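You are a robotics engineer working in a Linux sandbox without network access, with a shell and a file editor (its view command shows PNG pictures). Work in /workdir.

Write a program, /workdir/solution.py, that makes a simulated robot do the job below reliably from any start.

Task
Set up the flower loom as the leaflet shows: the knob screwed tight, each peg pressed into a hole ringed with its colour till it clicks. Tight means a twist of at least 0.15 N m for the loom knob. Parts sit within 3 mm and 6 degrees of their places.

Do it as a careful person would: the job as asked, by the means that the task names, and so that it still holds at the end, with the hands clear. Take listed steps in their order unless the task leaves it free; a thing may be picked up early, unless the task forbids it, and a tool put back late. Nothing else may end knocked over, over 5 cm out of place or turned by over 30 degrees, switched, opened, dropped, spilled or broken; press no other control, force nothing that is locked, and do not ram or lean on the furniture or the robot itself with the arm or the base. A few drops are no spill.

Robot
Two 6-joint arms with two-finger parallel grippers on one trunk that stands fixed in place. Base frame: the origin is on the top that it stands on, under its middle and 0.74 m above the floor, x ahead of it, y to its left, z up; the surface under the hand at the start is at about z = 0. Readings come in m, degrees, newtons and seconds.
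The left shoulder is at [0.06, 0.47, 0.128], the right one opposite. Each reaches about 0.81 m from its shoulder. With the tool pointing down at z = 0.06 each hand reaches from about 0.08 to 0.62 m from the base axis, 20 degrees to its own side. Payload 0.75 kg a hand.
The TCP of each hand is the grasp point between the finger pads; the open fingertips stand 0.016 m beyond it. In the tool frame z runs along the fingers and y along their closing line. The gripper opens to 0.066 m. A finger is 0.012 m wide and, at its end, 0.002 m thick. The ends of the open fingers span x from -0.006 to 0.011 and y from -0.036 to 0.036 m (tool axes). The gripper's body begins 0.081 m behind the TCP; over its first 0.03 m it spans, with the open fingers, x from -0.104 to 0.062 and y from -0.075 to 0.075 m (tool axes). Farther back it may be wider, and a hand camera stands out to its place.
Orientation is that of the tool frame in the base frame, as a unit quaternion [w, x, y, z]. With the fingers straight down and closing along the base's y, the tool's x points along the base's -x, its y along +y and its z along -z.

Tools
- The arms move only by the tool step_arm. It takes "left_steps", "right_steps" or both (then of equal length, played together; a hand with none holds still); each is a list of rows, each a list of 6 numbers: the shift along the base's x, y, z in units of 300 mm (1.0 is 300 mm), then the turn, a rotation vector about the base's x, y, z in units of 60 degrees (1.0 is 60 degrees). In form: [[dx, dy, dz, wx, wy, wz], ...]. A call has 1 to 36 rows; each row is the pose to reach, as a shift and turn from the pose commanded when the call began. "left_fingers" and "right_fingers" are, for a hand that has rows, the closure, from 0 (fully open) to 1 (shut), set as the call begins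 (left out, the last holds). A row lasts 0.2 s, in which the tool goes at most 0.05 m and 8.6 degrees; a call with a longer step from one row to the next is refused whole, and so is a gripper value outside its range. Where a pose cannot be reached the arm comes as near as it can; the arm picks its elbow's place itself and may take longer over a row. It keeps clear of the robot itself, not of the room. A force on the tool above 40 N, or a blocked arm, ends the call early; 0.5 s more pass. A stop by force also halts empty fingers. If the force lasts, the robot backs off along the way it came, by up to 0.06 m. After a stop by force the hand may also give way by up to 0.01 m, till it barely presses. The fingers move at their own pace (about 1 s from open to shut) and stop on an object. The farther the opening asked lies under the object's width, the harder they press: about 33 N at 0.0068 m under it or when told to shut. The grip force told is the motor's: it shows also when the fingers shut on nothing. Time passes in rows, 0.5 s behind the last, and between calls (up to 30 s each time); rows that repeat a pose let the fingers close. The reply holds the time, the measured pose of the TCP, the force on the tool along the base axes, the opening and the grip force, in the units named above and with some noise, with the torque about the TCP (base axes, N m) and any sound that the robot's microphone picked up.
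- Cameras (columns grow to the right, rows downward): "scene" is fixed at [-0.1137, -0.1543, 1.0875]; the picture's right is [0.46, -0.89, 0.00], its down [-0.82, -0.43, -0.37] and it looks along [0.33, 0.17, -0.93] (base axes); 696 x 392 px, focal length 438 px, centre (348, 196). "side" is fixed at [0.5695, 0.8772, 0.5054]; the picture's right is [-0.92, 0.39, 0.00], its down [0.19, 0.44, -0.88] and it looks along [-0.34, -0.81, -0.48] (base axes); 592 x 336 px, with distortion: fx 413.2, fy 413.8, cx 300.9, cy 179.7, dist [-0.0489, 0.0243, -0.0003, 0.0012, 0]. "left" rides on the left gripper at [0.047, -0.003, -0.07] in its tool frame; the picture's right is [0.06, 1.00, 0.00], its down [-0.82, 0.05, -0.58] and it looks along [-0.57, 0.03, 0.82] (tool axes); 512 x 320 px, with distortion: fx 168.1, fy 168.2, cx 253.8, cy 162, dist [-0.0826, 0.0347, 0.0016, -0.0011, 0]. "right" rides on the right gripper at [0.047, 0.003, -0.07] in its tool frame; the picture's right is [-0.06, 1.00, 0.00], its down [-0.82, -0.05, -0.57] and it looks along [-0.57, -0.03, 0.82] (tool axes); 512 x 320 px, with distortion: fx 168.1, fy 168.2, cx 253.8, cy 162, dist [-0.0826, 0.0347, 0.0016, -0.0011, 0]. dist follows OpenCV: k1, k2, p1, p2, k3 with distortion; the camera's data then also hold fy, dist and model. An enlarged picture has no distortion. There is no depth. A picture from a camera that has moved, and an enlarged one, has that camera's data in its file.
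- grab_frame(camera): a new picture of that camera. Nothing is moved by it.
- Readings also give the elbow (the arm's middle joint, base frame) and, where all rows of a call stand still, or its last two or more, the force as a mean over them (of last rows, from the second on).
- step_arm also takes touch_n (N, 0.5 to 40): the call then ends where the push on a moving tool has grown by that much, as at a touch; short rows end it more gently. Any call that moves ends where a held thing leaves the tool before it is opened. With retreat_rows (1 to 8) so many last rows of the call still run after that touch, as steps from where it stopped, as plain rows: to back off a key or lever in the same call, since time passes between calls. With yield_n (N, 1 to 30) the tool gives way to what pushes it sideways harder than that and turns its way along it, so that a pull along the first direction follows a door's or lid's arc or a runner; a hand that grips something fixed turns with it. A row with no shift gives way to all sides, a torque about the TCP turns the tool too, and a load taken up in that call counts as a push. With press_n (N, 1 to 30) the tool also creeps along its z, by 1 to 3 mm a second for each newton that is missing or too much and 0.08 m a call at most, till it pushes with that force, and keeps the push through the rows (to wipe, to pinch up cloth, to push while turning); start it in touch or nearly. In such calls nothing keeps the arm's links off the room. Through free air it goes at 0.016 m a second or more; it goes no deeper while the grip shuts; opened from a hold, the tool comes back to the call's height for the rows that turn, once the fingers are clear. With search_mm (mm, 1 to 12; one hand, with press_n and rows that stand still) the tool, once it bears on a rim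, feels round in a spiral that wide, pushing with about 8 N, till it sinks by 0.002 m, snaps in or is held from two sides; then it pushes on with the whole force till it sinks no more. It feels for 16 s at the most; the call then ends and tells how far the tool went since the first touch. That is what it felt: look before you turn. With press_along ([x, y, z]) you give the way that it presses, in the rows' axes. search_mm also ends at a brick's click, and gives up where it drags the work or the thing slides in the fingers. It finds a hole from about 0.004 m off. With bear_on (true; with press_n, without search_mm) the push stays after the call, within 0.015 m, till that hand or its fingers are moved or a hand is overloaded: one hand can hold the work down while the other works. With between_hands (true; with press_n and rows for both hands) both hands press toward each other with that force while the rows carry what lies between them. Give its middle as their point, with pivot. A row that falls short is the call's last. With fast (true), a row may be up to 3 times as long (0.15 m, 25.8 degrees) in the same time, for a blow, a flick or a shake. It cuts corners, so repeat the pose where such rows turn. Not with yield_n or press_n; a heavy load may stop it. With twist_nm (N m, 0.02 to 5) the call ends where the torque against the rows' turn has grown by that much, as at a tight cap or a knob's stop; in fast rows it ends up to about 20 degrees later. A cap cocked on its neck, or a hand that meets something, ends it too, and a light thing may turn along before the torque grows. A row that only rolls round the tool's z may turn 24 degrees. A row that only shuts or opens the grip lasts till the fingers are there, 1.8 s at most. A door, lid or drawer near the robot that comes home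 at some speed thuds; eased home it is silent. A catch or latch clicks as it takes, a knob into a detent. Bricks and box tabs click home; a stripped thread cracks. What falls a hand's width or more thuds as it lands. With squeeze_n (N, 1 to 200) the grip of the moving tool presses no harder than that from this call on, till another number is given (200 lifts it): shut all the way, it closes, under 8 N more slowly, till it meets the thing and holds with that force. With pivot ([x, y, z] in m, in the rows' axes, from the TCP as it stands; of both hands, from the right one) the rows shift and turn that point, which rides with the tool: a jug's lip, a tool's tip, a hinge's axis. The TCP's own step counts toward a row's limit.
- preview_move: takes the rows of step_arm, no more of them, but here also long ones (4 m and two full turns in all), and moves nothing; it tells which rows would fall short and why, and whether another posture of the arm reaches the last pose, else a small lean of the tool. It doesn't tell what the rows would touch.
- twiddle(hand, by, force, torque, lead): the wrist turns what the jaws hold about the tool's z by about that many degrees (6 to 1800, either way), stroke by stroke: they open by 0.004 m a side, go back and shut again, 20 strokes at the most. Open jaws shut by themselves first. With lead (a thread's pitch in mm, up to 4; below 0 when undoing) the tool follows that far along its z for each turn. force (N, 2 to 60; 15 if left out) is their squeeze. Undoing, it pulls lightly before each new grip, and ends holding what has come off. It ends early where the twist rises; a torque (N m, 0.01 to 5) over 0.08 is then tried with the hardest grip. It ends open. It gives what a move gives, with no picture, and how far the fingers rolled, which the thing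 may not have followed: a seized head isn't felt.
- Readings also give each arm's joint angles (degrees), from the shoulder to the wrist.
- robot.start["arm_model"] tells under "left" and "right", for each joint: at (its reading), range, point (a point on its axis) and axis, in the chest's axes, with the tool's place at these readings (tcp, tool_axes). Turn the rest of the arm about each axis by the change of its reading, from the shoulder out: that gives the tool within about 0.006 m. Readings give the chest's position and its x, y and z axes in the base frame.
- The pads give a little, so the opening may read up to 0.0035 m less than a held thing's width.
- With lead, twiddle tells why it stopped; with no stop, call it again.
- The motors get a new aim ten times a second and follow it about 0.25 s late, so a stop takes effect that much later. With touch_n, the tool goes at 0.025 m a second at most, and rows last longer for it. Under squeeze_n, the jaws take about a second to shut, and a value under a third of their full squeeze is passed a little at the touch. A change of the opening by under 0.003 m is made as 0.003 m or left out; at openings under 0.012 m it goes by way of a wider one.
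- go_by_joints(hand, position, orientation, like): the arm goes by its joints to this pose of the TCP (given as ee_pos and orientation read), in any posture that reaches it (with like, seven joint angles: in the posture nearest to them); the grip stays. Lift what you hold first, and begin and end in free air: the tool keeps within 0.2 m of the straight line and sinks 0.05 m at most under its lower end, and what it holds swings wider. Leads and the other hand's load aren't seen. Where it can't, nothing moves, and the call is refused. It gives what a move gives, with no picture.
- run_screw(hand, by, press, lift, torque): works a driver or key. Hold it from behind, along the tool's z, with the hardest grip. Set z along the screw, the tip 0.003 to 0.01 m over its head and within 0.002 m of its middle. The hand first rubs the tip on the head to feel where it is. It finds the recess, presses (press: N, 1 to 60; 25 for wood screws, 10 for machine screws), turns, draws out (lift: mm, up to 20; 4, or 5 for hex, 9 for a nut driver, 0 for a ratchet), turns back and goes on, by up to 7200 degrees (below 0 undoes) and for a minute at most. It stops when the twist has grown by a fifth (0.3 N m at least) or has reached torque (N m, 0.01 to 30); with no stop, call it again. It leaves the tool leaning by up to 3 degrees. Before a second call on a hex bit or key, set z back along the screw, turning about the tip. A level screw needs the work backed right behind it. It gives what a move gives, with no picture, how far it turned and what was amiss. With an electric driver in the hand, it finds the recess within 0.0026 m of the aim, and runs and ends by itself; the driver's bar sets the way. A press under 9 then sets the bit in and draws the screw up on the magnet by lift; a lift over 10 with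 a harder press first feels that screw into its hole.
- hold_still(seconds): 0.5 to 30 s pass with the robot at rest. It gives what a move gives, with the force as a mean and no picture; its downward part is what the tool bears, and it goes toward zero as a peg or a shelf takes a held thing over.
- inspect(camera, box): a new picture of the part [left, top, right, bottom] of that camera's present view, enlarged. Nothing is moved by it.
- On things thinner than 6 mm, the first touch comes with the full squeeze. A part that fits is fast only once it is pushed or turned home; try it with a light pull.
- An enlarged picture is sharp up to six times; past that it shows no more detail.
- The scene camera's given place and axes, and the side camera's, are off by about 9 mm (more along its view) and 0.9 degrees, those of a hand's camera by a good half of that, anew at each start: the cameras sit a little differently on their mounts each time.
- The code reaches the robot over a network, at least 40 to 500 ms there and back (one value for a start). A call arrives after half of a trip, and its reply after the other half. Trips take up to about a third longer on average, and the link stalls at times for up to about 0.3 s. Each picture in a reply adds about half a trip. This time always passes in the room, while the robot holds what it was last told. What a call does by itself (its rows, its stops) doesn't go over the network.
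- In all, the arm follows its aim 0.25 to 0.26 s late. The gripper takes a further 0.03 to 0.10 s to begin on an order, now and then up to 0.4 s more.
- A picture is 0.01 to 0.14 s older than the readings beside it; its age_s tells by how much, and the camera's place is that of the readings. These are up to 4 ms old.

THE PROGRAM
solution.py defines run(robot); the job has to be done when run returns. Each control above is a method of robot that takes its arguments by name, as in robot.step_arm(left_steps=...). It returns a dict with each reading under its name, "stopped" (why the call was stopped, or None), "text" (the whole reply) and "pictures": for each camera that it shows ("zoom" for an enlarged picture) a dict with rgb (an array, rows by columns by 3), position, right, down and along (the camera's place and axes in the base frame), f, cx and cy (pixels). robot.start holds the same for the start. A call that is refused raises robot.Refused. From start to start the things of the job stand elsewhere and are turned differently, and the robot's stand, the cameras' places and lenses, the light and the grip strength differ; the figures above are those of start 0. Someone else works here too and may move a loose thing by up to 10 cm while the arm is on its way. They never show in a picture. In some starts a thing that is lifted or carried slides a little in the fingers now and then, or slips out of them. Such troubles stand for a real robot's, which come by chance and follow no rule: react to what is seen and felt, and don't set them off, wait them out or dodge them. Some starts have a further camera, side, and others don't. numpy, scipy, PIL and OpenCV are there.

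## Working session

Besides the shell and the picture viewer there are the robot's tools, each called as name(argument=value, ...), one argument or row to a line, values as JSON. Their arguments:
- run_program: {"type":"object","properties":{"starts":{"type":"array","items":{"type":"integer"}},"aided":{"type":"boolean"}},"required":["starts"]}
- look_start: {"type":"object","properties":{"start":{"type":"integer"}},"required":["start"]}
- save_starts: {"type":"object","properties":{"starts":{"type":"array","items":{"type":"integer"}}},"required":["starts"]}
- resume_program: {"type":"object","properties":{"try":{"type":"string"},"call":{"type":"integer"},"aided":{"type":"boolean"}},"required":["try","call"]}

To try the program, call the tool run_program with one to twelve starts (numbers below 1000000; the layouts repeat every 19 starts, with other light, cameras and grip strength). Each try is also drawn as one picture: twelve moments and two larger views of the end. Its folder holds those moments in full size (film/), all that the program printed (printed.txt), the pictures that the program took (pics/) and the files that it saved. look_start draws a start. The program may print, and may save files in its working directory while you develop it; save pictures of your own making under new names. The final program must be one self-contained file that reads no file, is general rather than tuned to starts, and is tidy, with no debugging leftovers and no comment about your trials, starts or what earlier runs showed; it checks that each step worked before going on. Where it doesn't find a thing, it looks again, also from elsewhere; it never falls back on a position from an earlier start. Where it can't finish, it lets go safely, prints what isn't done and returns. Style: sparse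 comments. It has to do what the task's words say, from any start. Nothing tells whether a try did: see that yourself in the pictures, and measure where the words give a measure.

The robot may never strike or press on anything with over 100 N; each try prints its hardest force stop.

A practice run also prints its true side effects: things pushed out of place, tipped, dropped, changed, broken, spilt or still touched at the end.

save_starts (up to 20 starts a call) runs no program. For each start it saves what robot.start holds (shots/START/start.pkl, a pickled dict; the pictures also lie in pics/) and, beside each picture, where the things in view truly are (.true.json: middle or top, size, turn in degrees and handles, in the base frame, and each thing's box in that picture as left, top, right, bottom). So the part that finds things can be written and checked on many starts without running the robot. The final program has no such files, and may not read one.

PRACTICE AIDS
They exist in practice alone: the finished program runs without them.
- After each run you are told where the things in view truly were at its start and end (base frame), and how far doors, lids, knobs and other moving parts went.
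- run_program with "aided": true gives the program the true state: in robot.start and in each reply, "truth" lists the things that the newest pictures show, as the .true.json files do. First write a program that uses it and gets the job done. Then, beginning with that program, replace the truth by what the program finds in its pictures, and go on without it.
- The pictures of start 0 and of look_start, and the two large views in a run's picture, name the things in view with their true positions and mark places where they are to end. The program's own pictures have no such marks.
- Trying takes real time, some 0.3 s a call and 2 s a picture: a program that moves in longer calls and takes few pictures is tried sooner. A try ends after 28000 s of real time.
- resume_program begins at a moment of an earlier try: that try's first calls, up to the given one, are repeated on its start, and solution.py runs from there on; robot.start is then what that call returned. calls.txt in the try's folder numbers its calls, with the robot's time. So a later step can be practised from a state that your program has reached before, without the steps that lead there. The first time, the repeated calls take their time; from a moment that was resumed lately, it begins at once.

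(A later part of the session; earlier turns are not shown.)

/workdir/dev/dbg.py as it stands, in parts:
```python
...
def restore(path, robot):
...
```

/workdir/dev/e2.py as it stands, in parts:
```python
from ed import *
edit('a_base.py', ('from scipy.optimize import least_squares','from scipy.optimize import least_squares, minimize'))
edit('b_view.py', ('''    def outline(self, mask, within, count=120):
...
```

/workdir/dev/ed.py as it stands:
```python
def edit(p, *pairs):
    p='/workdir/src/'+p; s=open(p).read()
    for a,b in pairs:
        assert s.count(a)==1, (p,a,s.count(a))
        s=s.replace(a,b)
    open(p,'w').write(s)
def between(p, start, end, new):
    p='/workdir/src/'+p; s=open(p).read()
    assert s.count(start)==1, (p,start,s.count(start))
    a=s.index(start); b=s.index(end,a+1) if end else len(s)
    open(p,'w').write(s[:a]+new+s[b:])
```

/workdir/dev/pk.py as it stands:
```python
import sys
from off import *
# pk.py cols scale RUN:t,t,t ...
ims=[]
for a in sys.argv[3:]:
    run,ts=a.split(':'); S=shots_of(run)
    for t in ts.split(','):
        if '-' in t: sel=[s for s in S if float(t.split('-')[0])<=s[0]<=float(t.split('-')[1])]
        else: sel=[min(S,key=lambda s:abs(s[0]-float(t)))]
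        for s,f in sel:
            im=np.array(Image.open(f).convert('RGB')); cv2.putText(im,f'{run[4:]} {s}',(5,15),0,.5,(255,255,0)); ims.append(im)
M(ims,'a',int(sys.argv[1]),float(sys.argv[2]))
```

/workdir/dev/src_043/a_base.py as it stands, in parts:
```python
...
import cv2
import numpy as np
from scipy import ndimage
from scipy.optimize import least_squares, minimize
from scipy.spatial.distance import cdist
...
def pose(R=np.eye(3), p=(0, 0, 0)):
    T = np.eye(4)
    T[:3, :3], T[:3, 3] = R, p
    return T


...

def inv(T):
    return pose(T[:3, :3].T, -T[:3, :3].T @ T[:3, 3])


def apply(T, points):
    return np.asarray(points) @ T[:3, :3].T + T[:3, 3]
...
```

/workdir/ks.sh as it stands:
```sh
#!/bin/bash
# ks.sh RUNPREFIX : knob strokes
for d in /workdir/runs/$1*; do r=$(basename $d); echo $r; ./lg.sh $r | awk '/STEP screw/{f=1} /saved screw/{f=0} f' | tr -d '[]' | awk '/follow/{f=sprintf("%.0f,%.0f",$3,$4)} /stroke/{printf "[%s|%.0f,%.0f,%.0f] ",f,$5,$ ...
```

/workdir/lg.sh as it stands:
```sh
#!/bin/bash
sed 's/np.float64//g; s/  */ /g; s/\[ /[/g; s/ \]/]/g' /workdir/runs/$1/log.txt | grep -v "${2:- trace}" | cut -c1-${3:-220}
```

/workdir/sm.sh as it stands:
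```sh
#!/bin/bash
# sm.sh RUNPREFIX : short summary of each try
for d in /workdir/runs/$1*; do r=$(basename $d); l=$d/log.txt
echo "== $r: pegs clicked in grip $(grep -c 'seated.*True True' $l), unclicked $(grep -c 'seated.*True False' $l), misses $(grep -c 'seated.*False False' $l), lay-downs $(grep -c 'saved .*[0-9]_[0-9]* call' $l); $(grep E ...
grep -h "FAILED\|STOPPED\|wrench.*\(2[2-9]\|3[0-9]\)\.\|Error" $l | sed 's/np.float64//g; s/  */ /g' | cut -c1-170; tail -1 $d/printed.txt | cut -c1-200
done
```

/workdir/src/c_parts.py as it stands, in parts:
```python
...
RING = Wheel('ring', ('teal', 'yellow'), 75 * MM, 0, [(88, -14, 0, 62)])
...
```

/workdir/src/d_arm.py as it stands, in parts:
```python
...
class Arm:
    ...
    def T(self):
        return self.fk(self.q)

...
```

View /workdir/runs/048_start36/film.png

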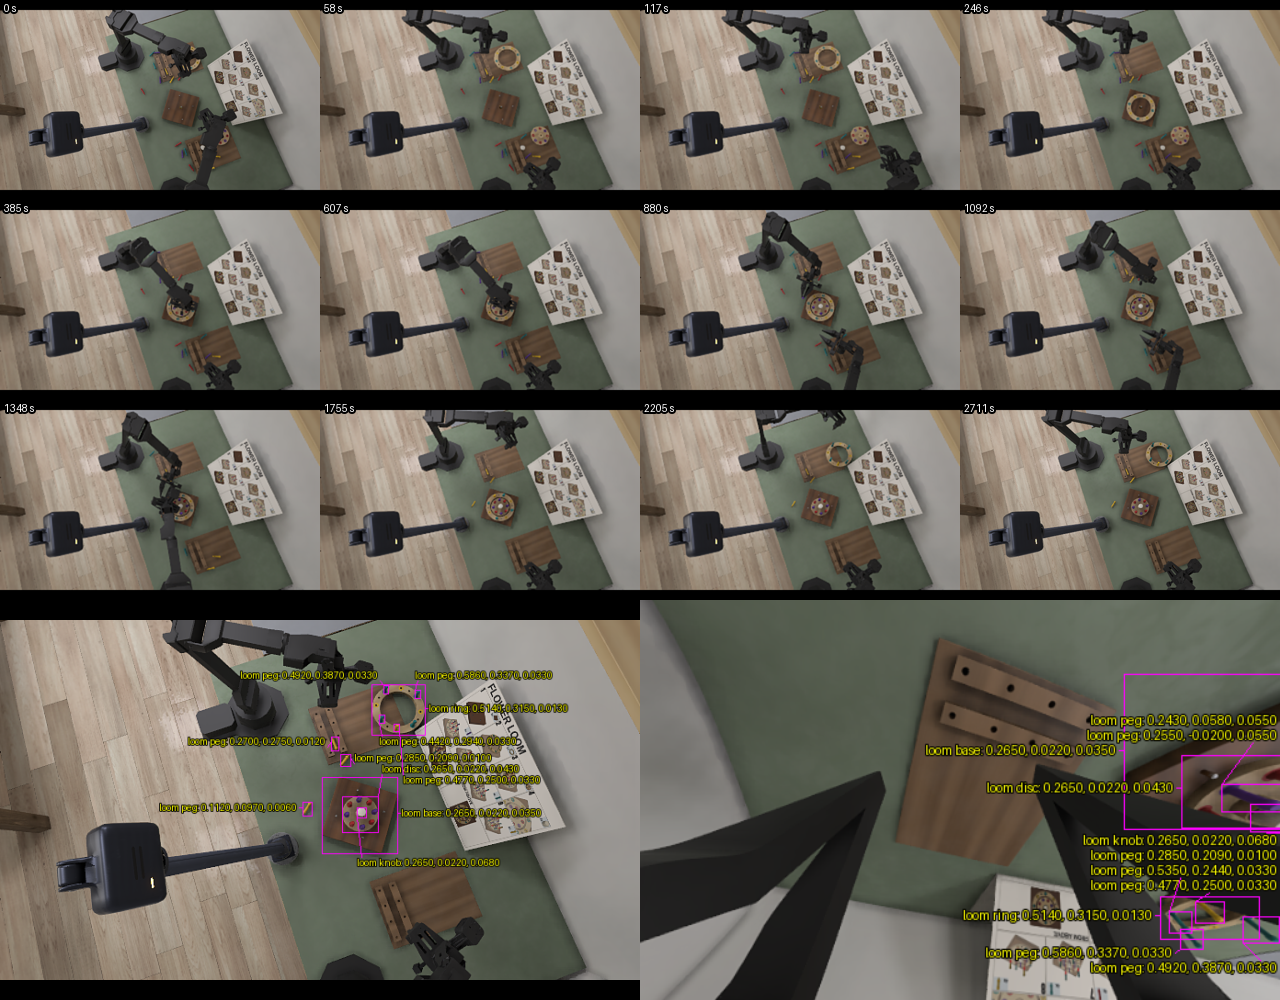

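```bash
cd /workdir && ./lg.sh 048_start36 "xxxx" 170 | awk '$1>1560 && $1<2100' | grep -v "  at\| press\|feel" | head -80
```

```text
1563.6 hover [-0.4 -0.1 -0.] [-99.1 13.1 -1.6]
1571.2 take peg [-0.7 -0.3 -0.1] width 7.8 [-0.3 -0.1 0.7]
1583.7 peg in hand right [23.8 0. 9.8] [-100. -0.1 -0.1] -> [24.2 0.3 10.3] [-100. 0.2 1.1] across 0.78
1589.9 taker sees [1.9 2.4 -2.5] [-4.5 0.2 99.9]
1593.4 taker sees [0.4 0.1 -0.3] [-0.5 -0.1 100.]
1599.0 take peg [0.3 1.5 1.1] width 10.6 [-0.8 0.6 0.9]
1602.4 peg in hand left [3.8 0. 6.6] [26.3 -0.1 96.5] -> [4.4 -0.1 6.1] [25.6 0.2 96.7] across 0.35
1606.0 trace 2 [4 0 11 12 11 12 8 0 0 11 11 6 0 0 0 4]
1606.0 follow [-0.3 1.7 0.8 -0.4 -0.3 0.9]
1608.5 trace 2 [0 0 11 12 8 10 0 0 3 11 11 2 0 0 7 0]
1608.5 follow [-0.1 -0.5 -0.3 -0. -0.1 0.]
1608.5 peg in hand left [4.3 -0.1 6.6] [25.6 0.2 96.7] -> [3.7 -0.1 7.5] [26.3 0.1 96.5] across 0.04
1612.5 seated ring 3 False False
1615.3 trace 1 [0 0 10 8 6 9 0 0 3 11 10 2 0 0 4 0]
1615.3 follow [0.1 -0.7 -1.5 0.1 0.1 -0.2]
1615.3 peg in hand left [4. -0.1 6.8] [26.3 0.1 96.5] -> [3.6 -0.1 7.5] [33.6 0. 94.2] across 0.04
1619.3 seated ring 3 False False
1622.1 trace 1 [0 0 3 12 5 4 6 0 2 10 8 3 0 0 3 0]
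1622.1 follow [0.7 1.2 0. 0.2 0. 1.9]
1622.1 peg in hand left [3.8 -0.1 7.] [33.6 0. 94.2] -> [3.5 -0.1 7.4] [39.6 -0.4 91.8] across 0.13
1629.0 seated ring 3 False False
1631.7 trace 1 [0 0 4 9 4 2 4 0 2 9 4 2 0 0 0 0]
1631.7 follow [-0.4 -0.9 -1.1 -0.1 0.1 1.3]
1631.7 peg in hand left [3.6 -0.1 7.] [39.6 -0.4 91.8] -> [3.6 -0.1 7.] [44.8 -0.8 89.4] across 0.01
1638.2 at 4.9
1643.6 seated ring 3 True True
1648.4 saved yellow1 call 849
1657.0 pegs yellow [375. -336.5 11.9] [-91.4 40.5 1.3] before 1
1657.0 plan yellow shaft 24.0 4.0 [7.6 40. 40. 1.6 40.] tool z [-1.2 0.5 -100.]
1663.9 hover [-0.5 0. 0.] [-91.4 40.7 -0.7]
1671.0 take peg [0.7 -0.3 -0.1] width 7.8 [1. -0.4 -0.1]
1682.8 peg in hand right [22.6 -0.1 10.7] [-100. 0.6 -0.7] -> [23.3 0.3 10.2] [-100. 0.1 1.4] across 0.67
1685.9 taker sees [1.3 2.5 -2.4] [-4.3 -0. 99.9]
1689.5 taker sees [-0.2 -0.1 0.8] [0. -0.1 100.]
1695.0 take peg [0.8 0.2 0.] width 10.6 [0.7 -0.1 0.1]
1698.7 peg in hand left [2.3 0. 7.4] [25.6 -0.1 96.7] -> [3.6 -0.1 6.4] [24.5 0.1 96.9] across 0.66
1701.8 trace 0 [2 0 0 0 0 3 2 3 1 11 2 2 2 2 2 0]
1701.8 follow [-1. 4.3 1.8 0. 0. 2.2]
1704.3 trace 0 [0 0 0 0 0 5 0 0 0 0 4 3 3 2 0 0]
1704.3 follow [9.7 0.9 0.6 -0. -0. 4.]
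1704.3 peg in hand left [3.2 -0.1 7.3] [24.5 0.1 96.9] -> [3. -0.2 7.4] [25.5 0.2 96.7] across 0.2
1711.3 seated ring 5 False False
1714.0 trace 0 [0 0 0 0 0 0 0 0 0 0 0 0 0 7 0 0]
1714.0 follow [-1.3 -10.1 1.5 -0. 0. 6.9]
1714.0 FAILED Lost('the loom is not where it was')
1742.3 STEP look round
1826.9 trace 7 [12 12 11 12 12 12 12 11]
1826.9 studied ring [269.9 22.7 42.9] 0.02 -36.21
1826.9 stock [2, 3, 2, 5] [269.1 21.5 66.9]
1826.9 saved look_round_1826 call 936
1833.5 pegs purple [279.8 64.9 55.7] [0.5 0.8 -100.] purple [228.4 33.9 55.4] [1.9 6.8 -99.8] red [246.6 59.6 55.9] [-4.2 0.3 -99.9] teal [210.4 69.2 55.9] [2.7 8.1 -99.6
1833.5 plan yellow head 26.0 4.0 [7. 6.2 5.1 40. 40.] tool z [-29.8 7.8 -95.2]
1860.9 hover [0.6 -1.5 0.] [1. 0.1 -100.]
1868.0 take peg [1.2 -1.1 0.4] width 10.3 [1.4 -0.9 0.7]
1870.1 peg in hand left [1.6 -0. 6.8] [25.8 0.2 96.6] -> [3.1 -0.3 6.7] [25.1 1. 96.8] across 1.29
1877.3 trace 0 [0 0 0 0 0 0 0 0 0 0 0 0 0 0 0 0]
1877.3 follow [-0. -0. 0. 0. -0. 51.8]
1877.3 FAILED Lost('the loom is not where it was')
1897.5 STEP look round
1980.6 trace 0 [0 0 0 0 0 0 0 0]
1980.6 studied ring [277.9 14.2 36.] 0.0 130.63
2097.0 trace 0 [0 0 0 0 0 0 0 0]
2097.0 studied ring [441.9 186.4 33.6] 0.0 -136.49
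2097.0 FAILED Lost('the ring is not where it was')
```

```bash
cd /workdir && diff <(cd dev/src_043; cat a_* b_* c_*) <(cd src; cat a_* b_* c_*); for r in 048_start38 048_start43 048_start29 048_start32 048_start47; do echo $r; ./lg.sh $r | grep "follow" | awk '$1>700' | tr -d '[]' | awk '{printf "%.1f ", $5}' | cut -c1-600; echo; done
```

```text
325c325,328
<         if sum(len(index) for _, index, _ in whole) > 2:
---
>         few = sum(len(index) for _, index, _ in whole) < 3
>         steps = np.linspace(-reach, reach, 2 * int(reach / (1.5 * MM)) + 1)
>         guesses = [np.array([a, b, 0, 0, 0, 0]) for a in steps for b in steps if few]
>         if whole:
327,332c330,332
<             x = least_squares(misses, np.zeros(6), x_scale=give, loss='soft_l1', f_scale=.3).x
<         else:
<             steps = np.linspace(-reach, reach, 2 * int(reach / (1.5 * MM)) + 1)
<             sparse = [(eye, rays[::len(rays) // 250 + 1], colour) for eye, rays, colour in edges]
<             x = max((np.array([a, b, 0, 0, 0, 0]) for a in steps for b in steps),
<                     key=lambda x: np.exp(-(self.gaps(nudged(start, x), sparse) / MM) ** 2).sum())
---
>             guesses.append(least_squares(misses, np.zeros(6), x_scale=give, loss='soft_l1', f_scale=.3).x)
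>         sparse = [(eye, rays[::len(rays) // 250 + 1], colour) for eye, rays, colour in edges]
>         x = max(guesses, key=lambda x: np.exp(-(self.gaps(nudged(start, x), sparse) / MM) ** 2).sum())
048_start38
-1.8 0.1 -0.1 -0.0 2.1 -0.0 -0.2 -0.1 -1.6 0.1 -0.1 0.3 1.9 -0.1 -2.3 0.2 0.1 0.1 1.2 1.0 -0.1 0.4 -2.7 -0.4 -0.1 0.1 -0.2 0.9 0.0 -1.9 2.1 -0.2 

048_start43
-0.1 -0.1 -0.2 0.1 -2.5 -0.1 0.6 -0.0 2.2 -0.2 0.2 0.1 -2.3 -0.0 2.2 -0.3 -2.2 -0.2 1.2 -0.1 1.6 -0.2 -2.5 0.3 1.6 -0.0 0.6 -0.9 -3.1 -1.0 0.1 1.3 3.9 -0.3 

048_start29
-0.7 0.0 0.4 -0.2 0.0 0.1 -0.3 0.1 0.1 0.0 -0.1 0.0 -0.1 0.4 -0.3 0.8 -0.1 -0.4 0.0 -1.0 0.5 1.0 -0.1 0.3 0.3 -1.3 -0.1 0.7 0.1 -1.0 -1.6 0.3 -2.2 2.9 0.2 1.9 0.0 

048_start32
-0.3 0.2 -0.2 -0.3 0.3 0.1 0.1 0.2 -0.1 -0.0 -0.1 0.0 0.1 0.1 0.1 -0.5 -0.0 0.1 0.2 -0.2 0.1 0.0 1.0 0.2 0.4 1.5 0.3 1.1 2.0 -0.0 -0.4 1.1 

048_start47
0.2 -0.4 -0.1 0.2 -0.0 3.7 0.2 -3.7 -0.1 3.5 0.4 -0.1 -4.0 0.3 3.2 0.1 -3.5 0.4 3.5 0.0 -3.9 0.2 3.5 0.1 -3.4 0.0 -0.0 -0.1 0.3 0.6 4.6 1.6 2.3 7.9 0.8 0.1 -4.3 
```

```bash
cd /workdir && ./sm.sh 043 | grep == ; for a in "048_start47 1600 1960" "048_start32 1480 1800" ; do set -- $a; echo $1; ./lg.sh $1 "xxxx" 150 | awk -v a=$2 -v b=$3 '$1>a && $1<b' | grep "trace\|follow\|seated\|stands\|FAIL\|STEP\|check" | tail -42; done
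```

```text
== 043_start20: pegs clicked in grip 16, unclicked 0, misses 0, lay-downs 3; 2023.3 END cpu 122.03 MB 388
== 043_start22: pegs clicked in grip 15, unclicked 1, misses 1, lay-downs 6; 1923.3 END cpu 137.07 MB 388
== 043_start23: pegs clicked in grip 16, unclicked 0, misses 0, lay-downs 2; 1919.7 END cpu 127.77 MB 388
== 043_start25: pegs clicked in grip 15, unclicked 1, misses 0, lay-downs 3; 1821.5 END cpu 123.41 MB 388
== 043_start26: pegs clicked in grip 14, unclicked 2, misses 0, lay-downs 1; 1817.1 END cpu 117.29 MB 389
== 043_start27: pegs clicked in grip 16, unclicked 0, misses 3, lay-downs 2; 1887.7 END cpu 126.59 MB 388
048_start47
1628.6 trace 1 [0 0 12 0 0 0 0 11 11 7 0 0 0 8 6 11]
1628.6 follow [0.2 -0. -0. -0. 0. 0.]
1642.3 seated ring 2 False False
1645.3 trace 2 [0 1 12 0 0 0 0 12 11 7 0 0 0 8 7 10]
1645.3 follow [-0.2 0.1 -0.1 -0. 0. -0.]
1655.9 seated ring 2 False False
1658.8 trace 2 [0 3 12 0 0 0 0 12 11 7 0 0 0 7 7 10]
1658.8 follow [-0.1 0. 0.3 -0. 0. -0.]
1677.2 seated ring 2 True False
1677.2 stands [0.2 0.9 -0.3] [0.6 -1.8 -100.]
1682.6 STEP make teal peg 3 click
1684.8 trace 1 [9 12 11 6 0 0 0 2 11 11 10 9 5 8 8 11]
1684.8 follow [-0.1 0.5 0.6 -0.1 0.2 0.]
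1684.8 check ring 2 [100.]
1697.6 STEP press in teal peg 4
1752.3 trace 3 [12 12 5 12 0 0 0 2 7 5 6 7 9 11 11 8]
1752.3 follow [-1.8 -4.7 4.6 -0.2 -0.1 -1.6]
1754.8 trace 1 [12 6 4 0 0 0 0 0 7 0 0 0 4 11 11 9]
1754.8 follow [0.5 -1.3 1.6 0. -0.1 -0.1]
1767.1 seated ring 0 False False
1770.7 trace 1 [9 2 0 0 0 0 0 0 4 0 0 0 2 10 11 9]
1770.7 follow [0.9 -1.4 2.3 0. 0. -0.7]
1789.0 seated ring 0 True False
1789.0 stands [1.7 -1.6 2.7] [-3.6 3.2 -99.9]
1794.3 STEP make teal peg 4 click
1796.4 trace 3 [6 4 2 5 0 0 0 0 4 6 2 4 4 8 7 6]
1796.4 follow [0.5 -4.1 7.9 -0. -0. 0.7]
1796.4 check ring 0 [0.]
1808.6 FAILED Failed('a teal peg does not seem to be in its hole')
1815.8 STEP press in teal peg 4
1868.7 trace 2 [2 2 0 0 0 0 1 4 0 0 0 0 2 9 2 0]
1868.7 follow [5.6 7.5 0.8 -0.1 0. -0.9]
1871.4 trace 1 [2 0 0 0 0 0 0 2 0 0 0 0 2 7 1 0]
1871.4 follow [3.8 -3.2 0.1 0. -0. -1.7]
1887.4 seated ring 0 True False
1892.9 STEP make teal peg 4 click
1904.1 trace 0 [4 0 0 0 0 0 0 0 2 0 0 6 0 2 3 0]
1904.1 follow [5.4 -8.9 -4.3 0. -0. -3.2]
1904.1 check ring 0 [0.]
1914.1 FAILED Failed('a teal peg does not seem to be in its hole')
1943.0 STEP press in teal peg 4
1950.6 FAILED Failed('the left hand cannot reach the hole')
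048_start32
1499.5 seated ring 2 True False
1499.5 stands [0.8 0.9 -1.7] [-5. -2. -99.9]
1504.3 STEP make teal peg 4 click
1514.2 trace 1 [9 11 11 0 0 0 0 0 7 0 0 0 0 11 11 11]
1514.2 follow [-1. 4.1 1. 0. 0.1 0.5]
1514.2 check ring 2 [100.]
1526.5 STEP press in yellow peg 1
1573.3 trace 2 [0 0 7 12 11 12 11 0 6 11 10 1 0 0 0 9]
1573.3 follow [-0.7 0.8 0.2 -0.1 -0. -0.3]
1575.7 trace 1 [0 0 4 10 11 12 11 0 5 11 11 5 0 5 0 4]
1575.7 follow [-0.5 0.1 0.4 0. -0. -0.]
1589.2 seated ring 5 True True
1593.8 STEP press in yellow peg 2
1646.8 trace 1 [6 0 2 12 5 3 0 3 11 11 11 9 10 4 9 7]
1646.8 follow [1.3 0.7 1.5 0.2 0.1 0.1]
1648.9 trace 1 [6 0 0 12 2 0 0 0 11 8 4 0 0 0 9 6]
1648.9 follow [0.8 1.2 0.3 -0.1 -0. -0.]
1662.6 seated ring 3 False False
1665.5 trace 0 [9 0 0 12 2 0 0 0 11 3 4 0 0 0 10 2]
1665.5 follow [0.7 2. 1.1 -0.1 -0. -1.1]
1676.5 seated ring 3 False False
1679.7 trace 1 [2 0 0 8 2 0 0 0 7 3 3 0 0 0 4 1]
1679.7 follow [2.9 2.8 2. -0.1 0. -0.6]
1695.8 seated ring 3 True False
1695.8 stands [0.6 1. 3.5] [0.4 -0.4 -100.]
1700.8 STEP make yellow peg 2 click
1702.2 trace 0 [0 0 0 0 4 1 0 2 0 2 11 2 3 2 2 0]
1702.2 follow [-11. -2.5 -0. 0. -0. 1.]
1702.2 check ring 3 [0.]
1707.9 FAILED Failed('a yellow peg does not seem to be in its hole')
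1740.2 STEP press in yellow peg 2
1779.2 trace 0 [0 0 0 0 4 0 0 0 2 10 0 0 0 0 2 0]
1779.2 follow [9.7 4.4 -0.4 -0. 0. -1.9]
1781.5 trace 0 [0 0 0 2 0 0 0 0 3 8 0 0 0 0 0 0]
1781.5 follow [10.7 8.1 1.1 0. -0. -2.9]
1793.0 seated ring 3 True False
1797.5 STEP make yellow peg 2 click
1797.5 FAILED Failed('the left hand cannot reach the hole')
```

```bash
cd /workdir && cat dev/off.py; python3 dev/pk.py 3 0.8 048_start36:1606,1608.5,1615.3,1622.1,1631.7,1701.8
```

```text
import sys,glob,pickle,types
src=''.join(open(f).read() for f in sorted(glob.glob('/workdir/src/*.py')))
exec(compile(src,'/workdir/solution.py','exec'),globals())
from PIL import Image
exec(open('/workdir/dev/dbg.py').read(),globals())
def note(*a): print(*[np.round(x,2) if isinstance(x,(float,np.floating)) else x for x in a])
np.set_printoptions(suppress=True,linewidth=200,precision=2)
def arms_of(start):
    r=types.SimpleNamespace(start=start); return {h:Arm(r,h) for h in('left','right')}
def vload(d,A=None):
    a=A[d['arm']] if A and d['arm'] else None
    return View(d,d['T'],a,d['q'])
def M(ims,f,c,scale=1):
    ims=[cv2.resize(i,None,fx=scale,fy=scale,interpolation=cv2.INTER_AREA) for i in ims]
    h=max(i.shape[0] for i in ims); w=max(i.shape[1] for i in ims)
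    ims=[np.pad(i,((0,h-i.shape[0]),(0,w-i.shape[1]),(0,0))) for i in ims]
    while len(ims)%c: ims.append(ims[0]*0)
    Image.fromarray(np.vstack([np.hstack(ims[k:k+c]) for k in range(0,len(ims),c)])).save('/workdir/v/'+f+'.png')
import json,os
def shots_of(run):
    fs=sorted(glob.glob(f'/workdir/runs/{run}/pics/*_zoom.png'),key=lambda f:int(os.path.basename(f).split('_')[0]))
    ts=[float(l.split()[1]) for l in open(f'/workdir/runs/{run}/calls.txt') if 'inspect' in l]
    return list(zip(ts[-len(fs):],fs))
def load_view(J,f):
    d=json.load(open(f[:-4]+'.json')); d['rgb']=np.array(Image.open(f).convert('RGB'))
    C=camera_pose(d); best=None
    arm=[a for a in J.arms if a.name==d.get('camera',d.get('of',''))]
    for a in arm or J.arms:
        T=C@inv(a.given_mount); q=a.ik(T,0)
        if q is None: continue
        for _ in range(3): q=a.polished(q,T)
        c=a.side*T[1,3]
        if best is None or c>best[0]: best=(c,a,q)
    _,a,q=best
    v=View(d,a.fk(q+a.offset)@a.mount,a,q); v.balance(a.tint); return v
def times(run,pat):
    return [float(l.split()[0]) for l in open(f'/workdir/runs/{run}/log.txt') if pat in l]
def draw(im,v,pts,c,closed=True):
    cv2.polylines(im,[np.round(v.project(pts)*8).astype(np.int32)],closed,c,1,cv2.LINE_AA,3)
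```

View /workdir/v/a.png

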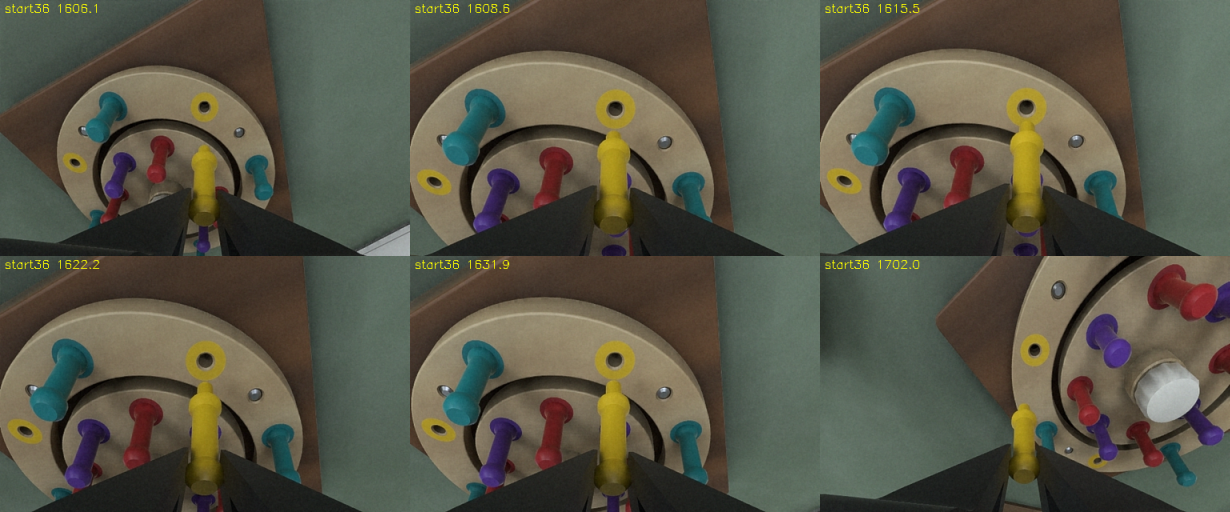

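```bash
cd /workdir/dev && cat > t60.py <<'EOF'
from off import *
for run in ['043_start27','048_start36']:
    out=[]
    for f in sorted(glob.glob(f'/workdir/runs/{run}/*.pkl'),key=os.path.getmtime):
        J=restore(f,None); R=J.wheels[RING].T[:3,:3]
        out.append('%s %.0e'%(os.path.basename(f)[:-4][:8],np.abs(R.T@R-np.eye(3)).max()))
    print(run,*out,sep=' | ')
EOF
python3 t60.py; cd ..; ./lg.sh 048_start29 | awk '$1>440 && $1<760' | cut -c1-170; echo; ./lg.sh 048_start43 | awk '$1>300 && $1<480' | cut -c1-170; echo; ./lg.sh 048_start47 | awk '$1>180 && $1<400' | cut -c1-120
```

```text
043_start27 | look_rou 2e-17 | ring 3e-16 | disc 6e-16 | knob 3e-15 | screw_th 1e-14 | purple1_ 1e-14 | purple1 4e-14 | purple2 4e-13 | purple3 1e-12 | purple4 6e-12 | red1 2e-11 | red2 9e-11 | red3 7e-10 | red4 3e-09 | teal1 1e-08 | teal2 5e-08 | teal3 2e-07 | teal4_14 2e-07 | teal4 1e-06 | yellow1 6e-06 | yellow2 2e-05 | yellow3 1e-04 | yellow4 4e-04 | check_th 8e-04
048_start36 | look_rou 1e-18 | ring 2e-16 | disc 9e-16 | knob 3e-15 | screw_th 8e-11 | purple1 3e-10 | purple2 1e-09 | purple3 1e-08 | purple4 9e-08 | red1 3e-07 | red2 1e-06 | red3 5e-06 | red4 2e-05 | teal1 9e-05 | teal2 4e-04 | teal3 1e-03 | teal4_14 1e-03 | teal4 6e-03 | yellow1 2e-01 | look_rou 2e+01
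 446.6 take knob [-0.4 0.1 0.9] width 26.4 [-0.5 0.4 1.4]
 456.6 follow [0.4 -0.1 -0.1 -0.1 -0.2 -0.]
 462.8 press 2 [-0.5 0. 0.1] [2.4 3.5 8.3] 26.4 
 462.8 knob at [-0.6 0. 0.1]
 467.3 saved knob call 253
 467.3 STEP screw the knob tight
 472.5 follow [-0.2 -0.2 0. 0. -0. -0.]
 478.1 follow [-0.4 -0.2 -0. 0. 0. -0.1]
 489.7 stroke 1 27.4 [2.6 1.5 3.9] 0.01
 498.3 follow [0.2 0.3 0.1 0. -0.1 0.]
 509.1 stroke 2 28.6 [0.7 1.3 3.3] 0.02
 517.6 follow [0.4 1.1 0. -0.1 0.1 -0.]
 528.1 follow [0.2 -0.6 0.2 -0. -0. 0.]
 528.1 FAILED Lost('the knob is not on the stud')
 536.7 STEP look round
 610.6 studied ring [350.4 -0.8 43.4] 0.37 -27.75
 610.6 studied disc [350.3 -1.3 43.4] 0.28 85.03
 610.6 stock [4, 4, 4, 4] [284.7 -283.7 14.9]
 610.6 saved look_round_610 call 319
 610.6 STEP put on the knob
 616.0 studied ring [350.4 -0.8 43.4] 0.39 -27.72
 616.0 studied disc [350.2 -1.2 43.1] 0.66 85.08
 627.2 knob [283.9 -279.9 27.4] [98.2 4.3 18.6] [82.1 72.7 128.8 84.7 101.9 74.2] 2.05
 627.2 FAILED Lost('the knob is not where it was')
 633.3 STEP look round
 705.0 studied ring [350.4 -0.8 43.4] 0.54 -27.74
 705.0 studied disc [350.3 -1.2 43.6] 0.32 85.06
 705.0 stock [4, 4, 4, 4] [395.2 -43.4 53.]
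 705.0 saved look_round_705 call 371
 705.0 STEP put on the knob
 710.4 studied ring [350.3 -1. 43.4] 0.38 -27.74
 710.4 studied disc [350.2 -1.3 43.] 0.63 85.06
 722.4 knob [394.1 -46.2 58.1] [-65.8 75.3 -0.5] [118.3 131.2 113.1 132.1 129.3 173.7] 2.47
 722.4 holes [49.5] [5.3]
 722.4 tip 6.5
 742.0 take knob [0.3 0.3 0.] width 26.9 [0.6 0.3 -0.3]
 757.3 saved knob_757 call 396
 757.3 STEP put on the knob

 300.6 set_on 23.0 [0.2 -0.1 23.5] [2.5 2.9 3.7] 
 302.4 set_on 16.0 [0.4 0.5 17.1] [2.3 2.2 4.] 
 304.3 set_on 9.0 [-0. 0.4 9.9] [0.5 2.6 4.1] 
 306.2 set_on 2.0 [0.5 0.8 2.7] [0.9 1.4 3.] 
 308.1 set_on -4.0 [0.3 0.9 -0.4] [2.6 5.1 9.8] 
 320.1 studied disc [346.7 -9.9 41.7] 0.34 83.51
 320.1 seat [-0.1 0.2 0.4 -0.3 -0.1 -0.1]
 320.1 saved disc call 156
 320.1 STEP put on the knob
 326.3 studied ring [346.5 -10.3 41.4] 0.3 -28.95
 326.3 studied disc [346.6 -9.9 41.5] 0.3 83.56
 339.4 knob [331.6 1.6 76.1] [63.6 -26.9 -72.3] [146.5 93.7 94.7 100.9 80.9 80.9] 1.84
 339.4 FAILED Lost('the knob is not where it was')
 349.9 STEP look round
 435.7 studied ring [346.5 -10.2 41.2] 0.37 -28.99
 435.7 studied disc [346.6 -9.8 41.3] 0.41 83.54
 435.7 stock [4, 4, 4, 4] [415.8 -403.9 14.9]
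 435.7 saved look_round_435 call 208
 435.7 STEP put on the knob
 442.0 studied ring [346.7 -10.3 41.5] 0.21 -29.01
 442.0 studied disc [346.8 -9.8 41.6] 0.22 83.51
 455.8 knob [416. -404.3 13.9] [1.5 40.8 -91.3] [203.1 201.3 127.3 133.6 150.6 162.5] 2.91
 455.8 holes [1.8 1.5 1.8] []
 469.6 take knob [-0.3 -0.3 0.1] width 26.8 [0.9 -0.8 1.8]

 184.7 base left 2 [335.7 19.8 -5.2] -37.37 0.95
 192.8 studied ring [510. 339. 19.7] 0.38 -7.67
 206.1 take ring [-1.1 0.2 -0.3] width 25.7 [-1.2 0.9 0.6]
 208.5 in hand [1.9 2.4 0.9 -0.1 0.4 1.7]
 214.7 in hand [0.1 -0. 0. 0. 0. 0.1]
 217.6 in hand [0. -0. -0. 0. 0. 0.]
 221.7 set_on 7.0 [-0.8 0.5 15.5] [-1.9 2. 18.] 
 227.0 set_on 7.0 [-0.4 -0. 16.4] [-1.2 1.2 18.4] 
 232.5 set_on 7.0 [-0.9 0.9 7.5] [1.2 -0.8 3.3] 
 234.3 set_on -4.0 [-1. 0.5 3.3] [0. -0.1 16.9] 
 243.0 set_on 7.0 [1.5 -2.4 17.9] [-0.3 2. 19.] 
 248.5 set_on 7.0 [2.1 -1.3 17.3] [-1.9 0.6 20.9] 
 263.5 set_on 7.0 [-1.5 1.2 15.1] [-2.1 1.5 17.1] 
 275.0 set_on 7.0 [-2.4 -1.4 17.8] [-1. 1.5 18.] 
 276.8 FAILED Failed('the ring does not go into its place')
 298.8 STEP put on the ring
 306.0 base left 2 [335.2 20.5 -5.] -37.05 0.93
 314.0 studied ring [512.2 339.5 19.5] 0.43 -6.73
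 327.0 take ring [-0.4 1. -0.3] width 25.7 [-0.2 1. 0.7]
 329.4 in hand [1.6 2.3 0.9 -0.1 0.4 1.7]
 335.6 in hand [0.1 0. -0. 0.1 0.1 0.1]
 338.4 in hand [0. 0. -0. 0. -0. 0.]
 342.5 set_on 7.0 [-0.8 0.2 15.1] [-1.8 2.3 16.3] 
 354.0 set_on 7.0 [0.1 -0.3 16.4] [-0.8 1.1 18.6] 
 359.4 set_on 7.0 [-0.6 1. 5.5] [-1.6 3.6 3.5] 
 361.3 set_on -4.0 [-0.5 0.7 2.8] [-0.2 -0.4 17.1] 
 371.6 studied ring [335. 20.7 39.] 0.45 -36.87
 371.6 seat [-0.2 0.2 1.9 0.4 0.3 0.2]
 371.6 saved ring call 195
 371.6 STEP put on the disc
 384.6 studied ring [332.3 17.8 42.6] 0.07 -38.49
 392.3 studied disc [510. -277.5 19.7] 0.11 26.71
```

```bash
cd /workdir/dev && cat > e61.py <<'EOF'
from ed import *
edit('a_base.py', ("""def inv(T):
    return pose(T[:3, :3].T, -T[:3, :3].T @ T[:3, 3])


""", ""), ("import numpy as np\n", "import numpy as np\nfrom numpy.linalg import inv\n"))
EOF
python3 e61.py; cd ..; for d in runs/04[0-8]_* runs/03[5-9]_*; do l=$d/log.txt; [ -f $l ] || continue; o=$(./lg.sh $(basename $d) | awk '/STEP put on the ring/{f=1} /saved ring/{f=0} f' | tr -d '[]' | awk '/set_on/{printf "(%s: %.1f %.1f %.1f) ",$3,$4,$5,$6} /seat /{printf " seat %s %s %s yaw %s",$3,$4,$5,$8}'); [ -n "$o" ] && echo "$(basename $d) $o" | sed 's/(7.0: [^)]* [0-9]\.[0-9]) //g' | cut -c1-200; done; python3 dev/pk.py 4 0.62 048_start29:456.6,472.5,478.1,498.3,517.6,528.1,616,627
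```

```text
041_start10 (-4.0: -0.8 -1.4 1.7)  seat -0.8 0.2 2. yaw 0.2
041_start11 (-4.0: 0.4 -0.1 1.1)  seat 0.1 -0. 1.2 yaw 0.1
041_start12 (-4.0: -0.7 -0.6 2.0)  seat 0.8 -0. 1.5 yaw 0.1
041_start19 (-4.0: -0.1 -0.1 1.9)  seat 0.2 -0. 2.1 yaw -0.
041_start21 (-4.0: 0.4 0.1 1.0)  seat 0.3 -0.6 0.8 yaw 0.1
041_start28 (-4.0: -0.3 -0.8 2.5)  seat -0.1 -0.8 2.1 yaw 0.
042_start13 (-4.0: 0.0 -1.1 1.8)  seat -0.2 0.2 1.6 yaw -0.1
042_start14 (-4.0: -0.2 -0.7 2.1)  seat -0.1 -0.4 1.5 yaw 0.
042_start15 (-4.0: 0.3 0.7 2.2)  seat -0.1 0.3 2.1 yaw 0.2
042_start16 (-4.0: 0.1 -0.0 1.8)  seat 0.6 -0.2 1.1 yaw -0.1
042_start17 (7.0: 0.4 -0.3 12.7) (-4.0: 0.6 0.0 0.9)  seat 0.3 0.3 0.8 yaw 0.
042_start18 (-4.0: 0.5 0.1 1.7)  seat -0.2 -0.1 0.9 yaw 0.2
043_start20 (-4.0: 0.0 -2.0 2.3)  seat 0.3 -0.4 2.1 yaw -0.2
043_start22 (-4.0: -0.0 -0.8 1.4)  seat -0.5 0.2 1.4 yaw -0.
043_start23 (-4.0: 0.5 -0.8 1.6)  seat 0.2 -0.7 1.5 yaw 0.1
043_start25 (-4.0: 0.1 -1.7 2.0)  seat -0.2 -1. 1.7 yaw 0.1
043_start26 (7.0: 0.1 -1.2 10.0) (-4.0: 0.1 -1.2 2.7)  seat -0.4 0.5 2.2 yaw -0.
043_start27 (-4.0: 0.6 0.1 1.4)  seat 0. 0.1 2. yaw -0.1
045_start15 (7.0: 0.2 0.2 13.9) (-4.0: 0.2 0.7 2.1)  seat 0.2 0.2 2. yaw 0.3
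045_start19 (7.0: 0.7 -0.4 14.7) (-4.0: -0.2 -0.2 2.1)  seat -0. 0.4 1.7 yaw -0.
045_start20 (-4.0: -0.1 -2.0 2.4)  seat 0.2 -0.5 2.2 yaw -0.1
045_start22 (-4.0: -0.5 -0.8 1.7)  seat -0.4 0.2 1.6 yaw -0.
045_start23 (7.0: 0.1 -0.8 13.7) (-4.0: 0.1 -0.4 1.7)  seat -0.3 -0.6 1.6 yaw 0.1
045_start25 (-4.0: 0.2 -1.0 2.2)  seat -0.6 -0.6 1.3 yaw -0.
046_start15 (-4.0: 0.0 0.4 2.4)  seat -0.2 0.5 2.5 yaw 0.2
046_start20 (-4.0: -0.2 -1.5 2.1)  seat 0.1 0. 2.4 yaw -0.1
046_start22 (-4.0: -0.4 -1.3 1.8)  seat -0.4 -0.2 1.5 yaw -0.1
046_start23 (-4.0: 0.6 -0.5 1.8)  seat 0.2 -0.3 1.4 yaw 0.1
046_start25 (-4.0: -0.5 -0.7 2.2)  seat -0.9 -0.4 1.3 yaw 0.3
046_start27 (-4.0: 0.3 -0.1 0.9)  seat 0.4 -0.4 1.7 yaw -0.1
047_start1 (7.0: -0.1 -0.3 13.6) (7.0: -0.1 -0.3 14.0) (-4.0: -0.0 -0.1 1.8)  seat 0.1 -0.6 1.5 yaw 0.2
047_start12 (-4.0: -0.4 -0.8 1.4)  seat 0.1 -0.3 1.6 yaw 0.1
047_start16 (-4.0: -0.6 -0.2 2.2)  seat 0.1 0.5 1.1 yaw -0.1
047_start2 (-4.0: 0.3 -0.6 2.4)  seat -0.6 0.4 1.8 yaw -0.1
047_start5 (-4.0: -0.1 -0.7 2.1)  seat -0.2 -0.3 1.4 yaw 0.1
047_start9 (-4.0: -0.5 0.0 2.9)  seat -0.2 -0.5 1.3 yaw -0.2
048_start29 (7.0: -0.1 -0.4 12.8) (7.0: 0.1 0.1 12.6) (-4.0: -0.1 0.3 0.2)  seat 0.1 0.7 1.3 yaw 0.1
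048_start32 (-4.0: 0.1 -1.4 1.4)  seat 0.2 -0.2 1.6 yaw -0.1
048_start36 (7.0: 1.2 0.6 14.3) (7.0: 0.8 0.1 14.6) (-4.0: 0.8 0.9 1.7)  seat 0.1 0. 1.1 yaw 0.1
048_start38 (-4.0: 1.4 -0.6 2.5)  seat 0.4 -0.3 1.9 yaw 0.
048_start43 (-4.0: -0.4 -0.7 2.3)  seat 0.3 -1. 1.5 yaw -0.
048_start47 (7.0: -0.8 0.5 15.5) (7.0: -0.4 -0.0 16.4) (-4.0: -1.0 0.5 3.3) (7.0: 1.5 -2.4 17.9) (7.0: 2.1 -1.3 17.3) (7.0: -1.5 1.2 15.1) (7.0: -2.4 -1.4 17.8) (7.0: -0.8 0.2 15.1) (7.0: 0.1 -0.3 16.
038_start0 (-4.0: 0.7 -0.2 1.2)  seat 0.2 -0.3 1.6 yaw 0.2
038_start1 (-4.0: -0.3 -0.5 1.1)  seat 0.2 -0.5 1.4 yaw 0.1
038_start2 (-4.0: 0.1 -0.6 2.2)  seat -0.1 0.2 1.8 yaw 0.1
038_start4 (7.0: 0.3 0.2 12.5) (-4.0: -0.4 -0.2 1.3)  seat -0.3 -0.4 1.7 yaw 0.2
038_start5 (-4.0: 0.4 -0.1 2.4)  seat -0. -0.7 1.3 yaw 0.2
038_start9 (7.0: -0.5 0.4 13.5) (-4.0: -0.2 0.8 2.7)  seat -0.8 0.6 1.6 yaw -0.1
```

View /workdir/v/a.png

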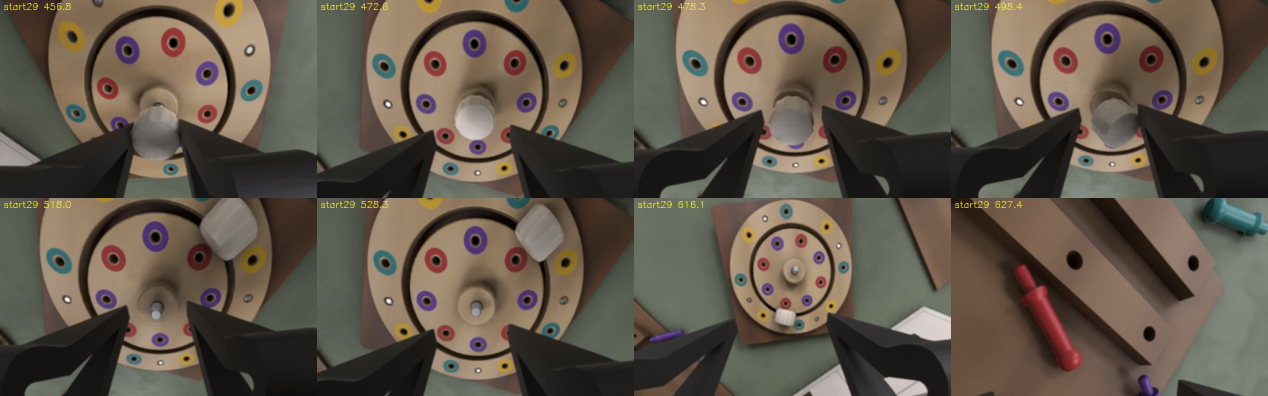

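```bash
cd /workdir && ls runs/048_start29 | head -30 | tr '\n' ' '; awk '$2>466 && $2<512' runs/048_start29/calls.txt | cut -c1-260; ./ks.sh 048 | cut -c1-420
```

```text
calls.txt disc.pkl film film.png knob.pkl knob_757.pkl log.txt look_round_146.pkl look_round_257.pkl look_round_610.pkl look_round_705.pkl pics printed.txt purple1.pkl purple2.pkl purple3.pkl purple3_1297.pkl purple4.pkl red1.pkl red2.pkl red3.pkl red4.pkl ring.pkl screw_the_knob_tight.pkl solution.py 253 467.3 s step_arm
254 472.5 s step_arm
255 472.6 s inspect
256 474.5 s step_arm
257 476.2 s step_arm
258 478.1 s step_arm
259 478.3 s inspect
260 479.3 s step_arm
261 482.5 s step_arm
262 489.7 s step_arm
263 491.0 s step_arm
264 498.3 s step_arm
265 498.4 s inspect
266 499.5 s step_arm
267 502.0 s step_arm
268 509.1 s step_arm
269 510.4 s step_arm
048_start29
[-0,-0|3,2,4] [0,0|1,1,3] FAIL FAIL [-0,0|0,1,1] [-0,-0|0,0,2] [0,1|-1,1,-1] [0,-0|-0,0,0] [0,0|0,-2,-2] [-0,-0|-0,0,1] [-0,0|-0,-2,-1] [-0,-1|1,-2,3] [-0,0|-1,0,2] [-0,-1|0,-2,-1] W7.1 [-0,-0|0,-2,1] W24.3 
048_start32
[0,0|-1,-0,1] [-0,0|-1,-0,0] [-0,-0|0,-0,-1] [0,0|-2,-0,-0] [-1,1|-4,-0,-2] [-1,1|-3,1,-0] [-1,1|-1,1,-2] [-1,1|-4,0,-1] [-0,1|-4,1,1] [-1,1|-2,-0,-0] W31.5 
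048_start36
[0,0|-1,0,-1] [0,-0|-0,1,-2] [-0,1|-2,1,-1] [-0,0|-0,0,-1] [0,0|-2,1,-1] [-1,1|-0,1,0] [-0,0|-2,1,-3] [-0,1|-1,0,0] [-0,0|-2,1,-1] [-0,0|-0,1,-1] W9.8 [-0,-0|-4,1,-2] W32.1 
048_start38
[-0,-0|-2,1,-3] [-0,1|-3,1,-1] [-0,1|0,-1,0] [0,0|-0,0,-1] [-0,0|-3,-0,-2] [-0,0|-2,-1,-1] [1,-1|-3,-1,0] [0,-0|-2,-1,0] [-0,0|-2,-1,0] STOP32 W32.2 
048_start43
[0,0|0,-1,-0] [-0,-0|-0,0,-2] [-0,-0|-1,-1,-2] [-1,-1|-0,-1,-2] [-0,-1|0,-0,-2] [0,1|-0,-1,-2] [-0,-1|0,-0,-1] [0,1|-0,-0,0] [-0,-1|-0,0,1] STOP31 W23.1 
048_start47
[-0,0|-0,-1,-1] [0,-0|-0,-0,-1] [0,-0|-2,-0,-0] [-0,0|0,-1,-1] [0,0|1,-1,-1] [-0,-0|-2,0,-2] [-1,1|-1,-1,-3] [0,-0|-4,0,-4] [-1,1|-1,-1,-3] [0,-0|-7,-1,-1] W34.2 
```

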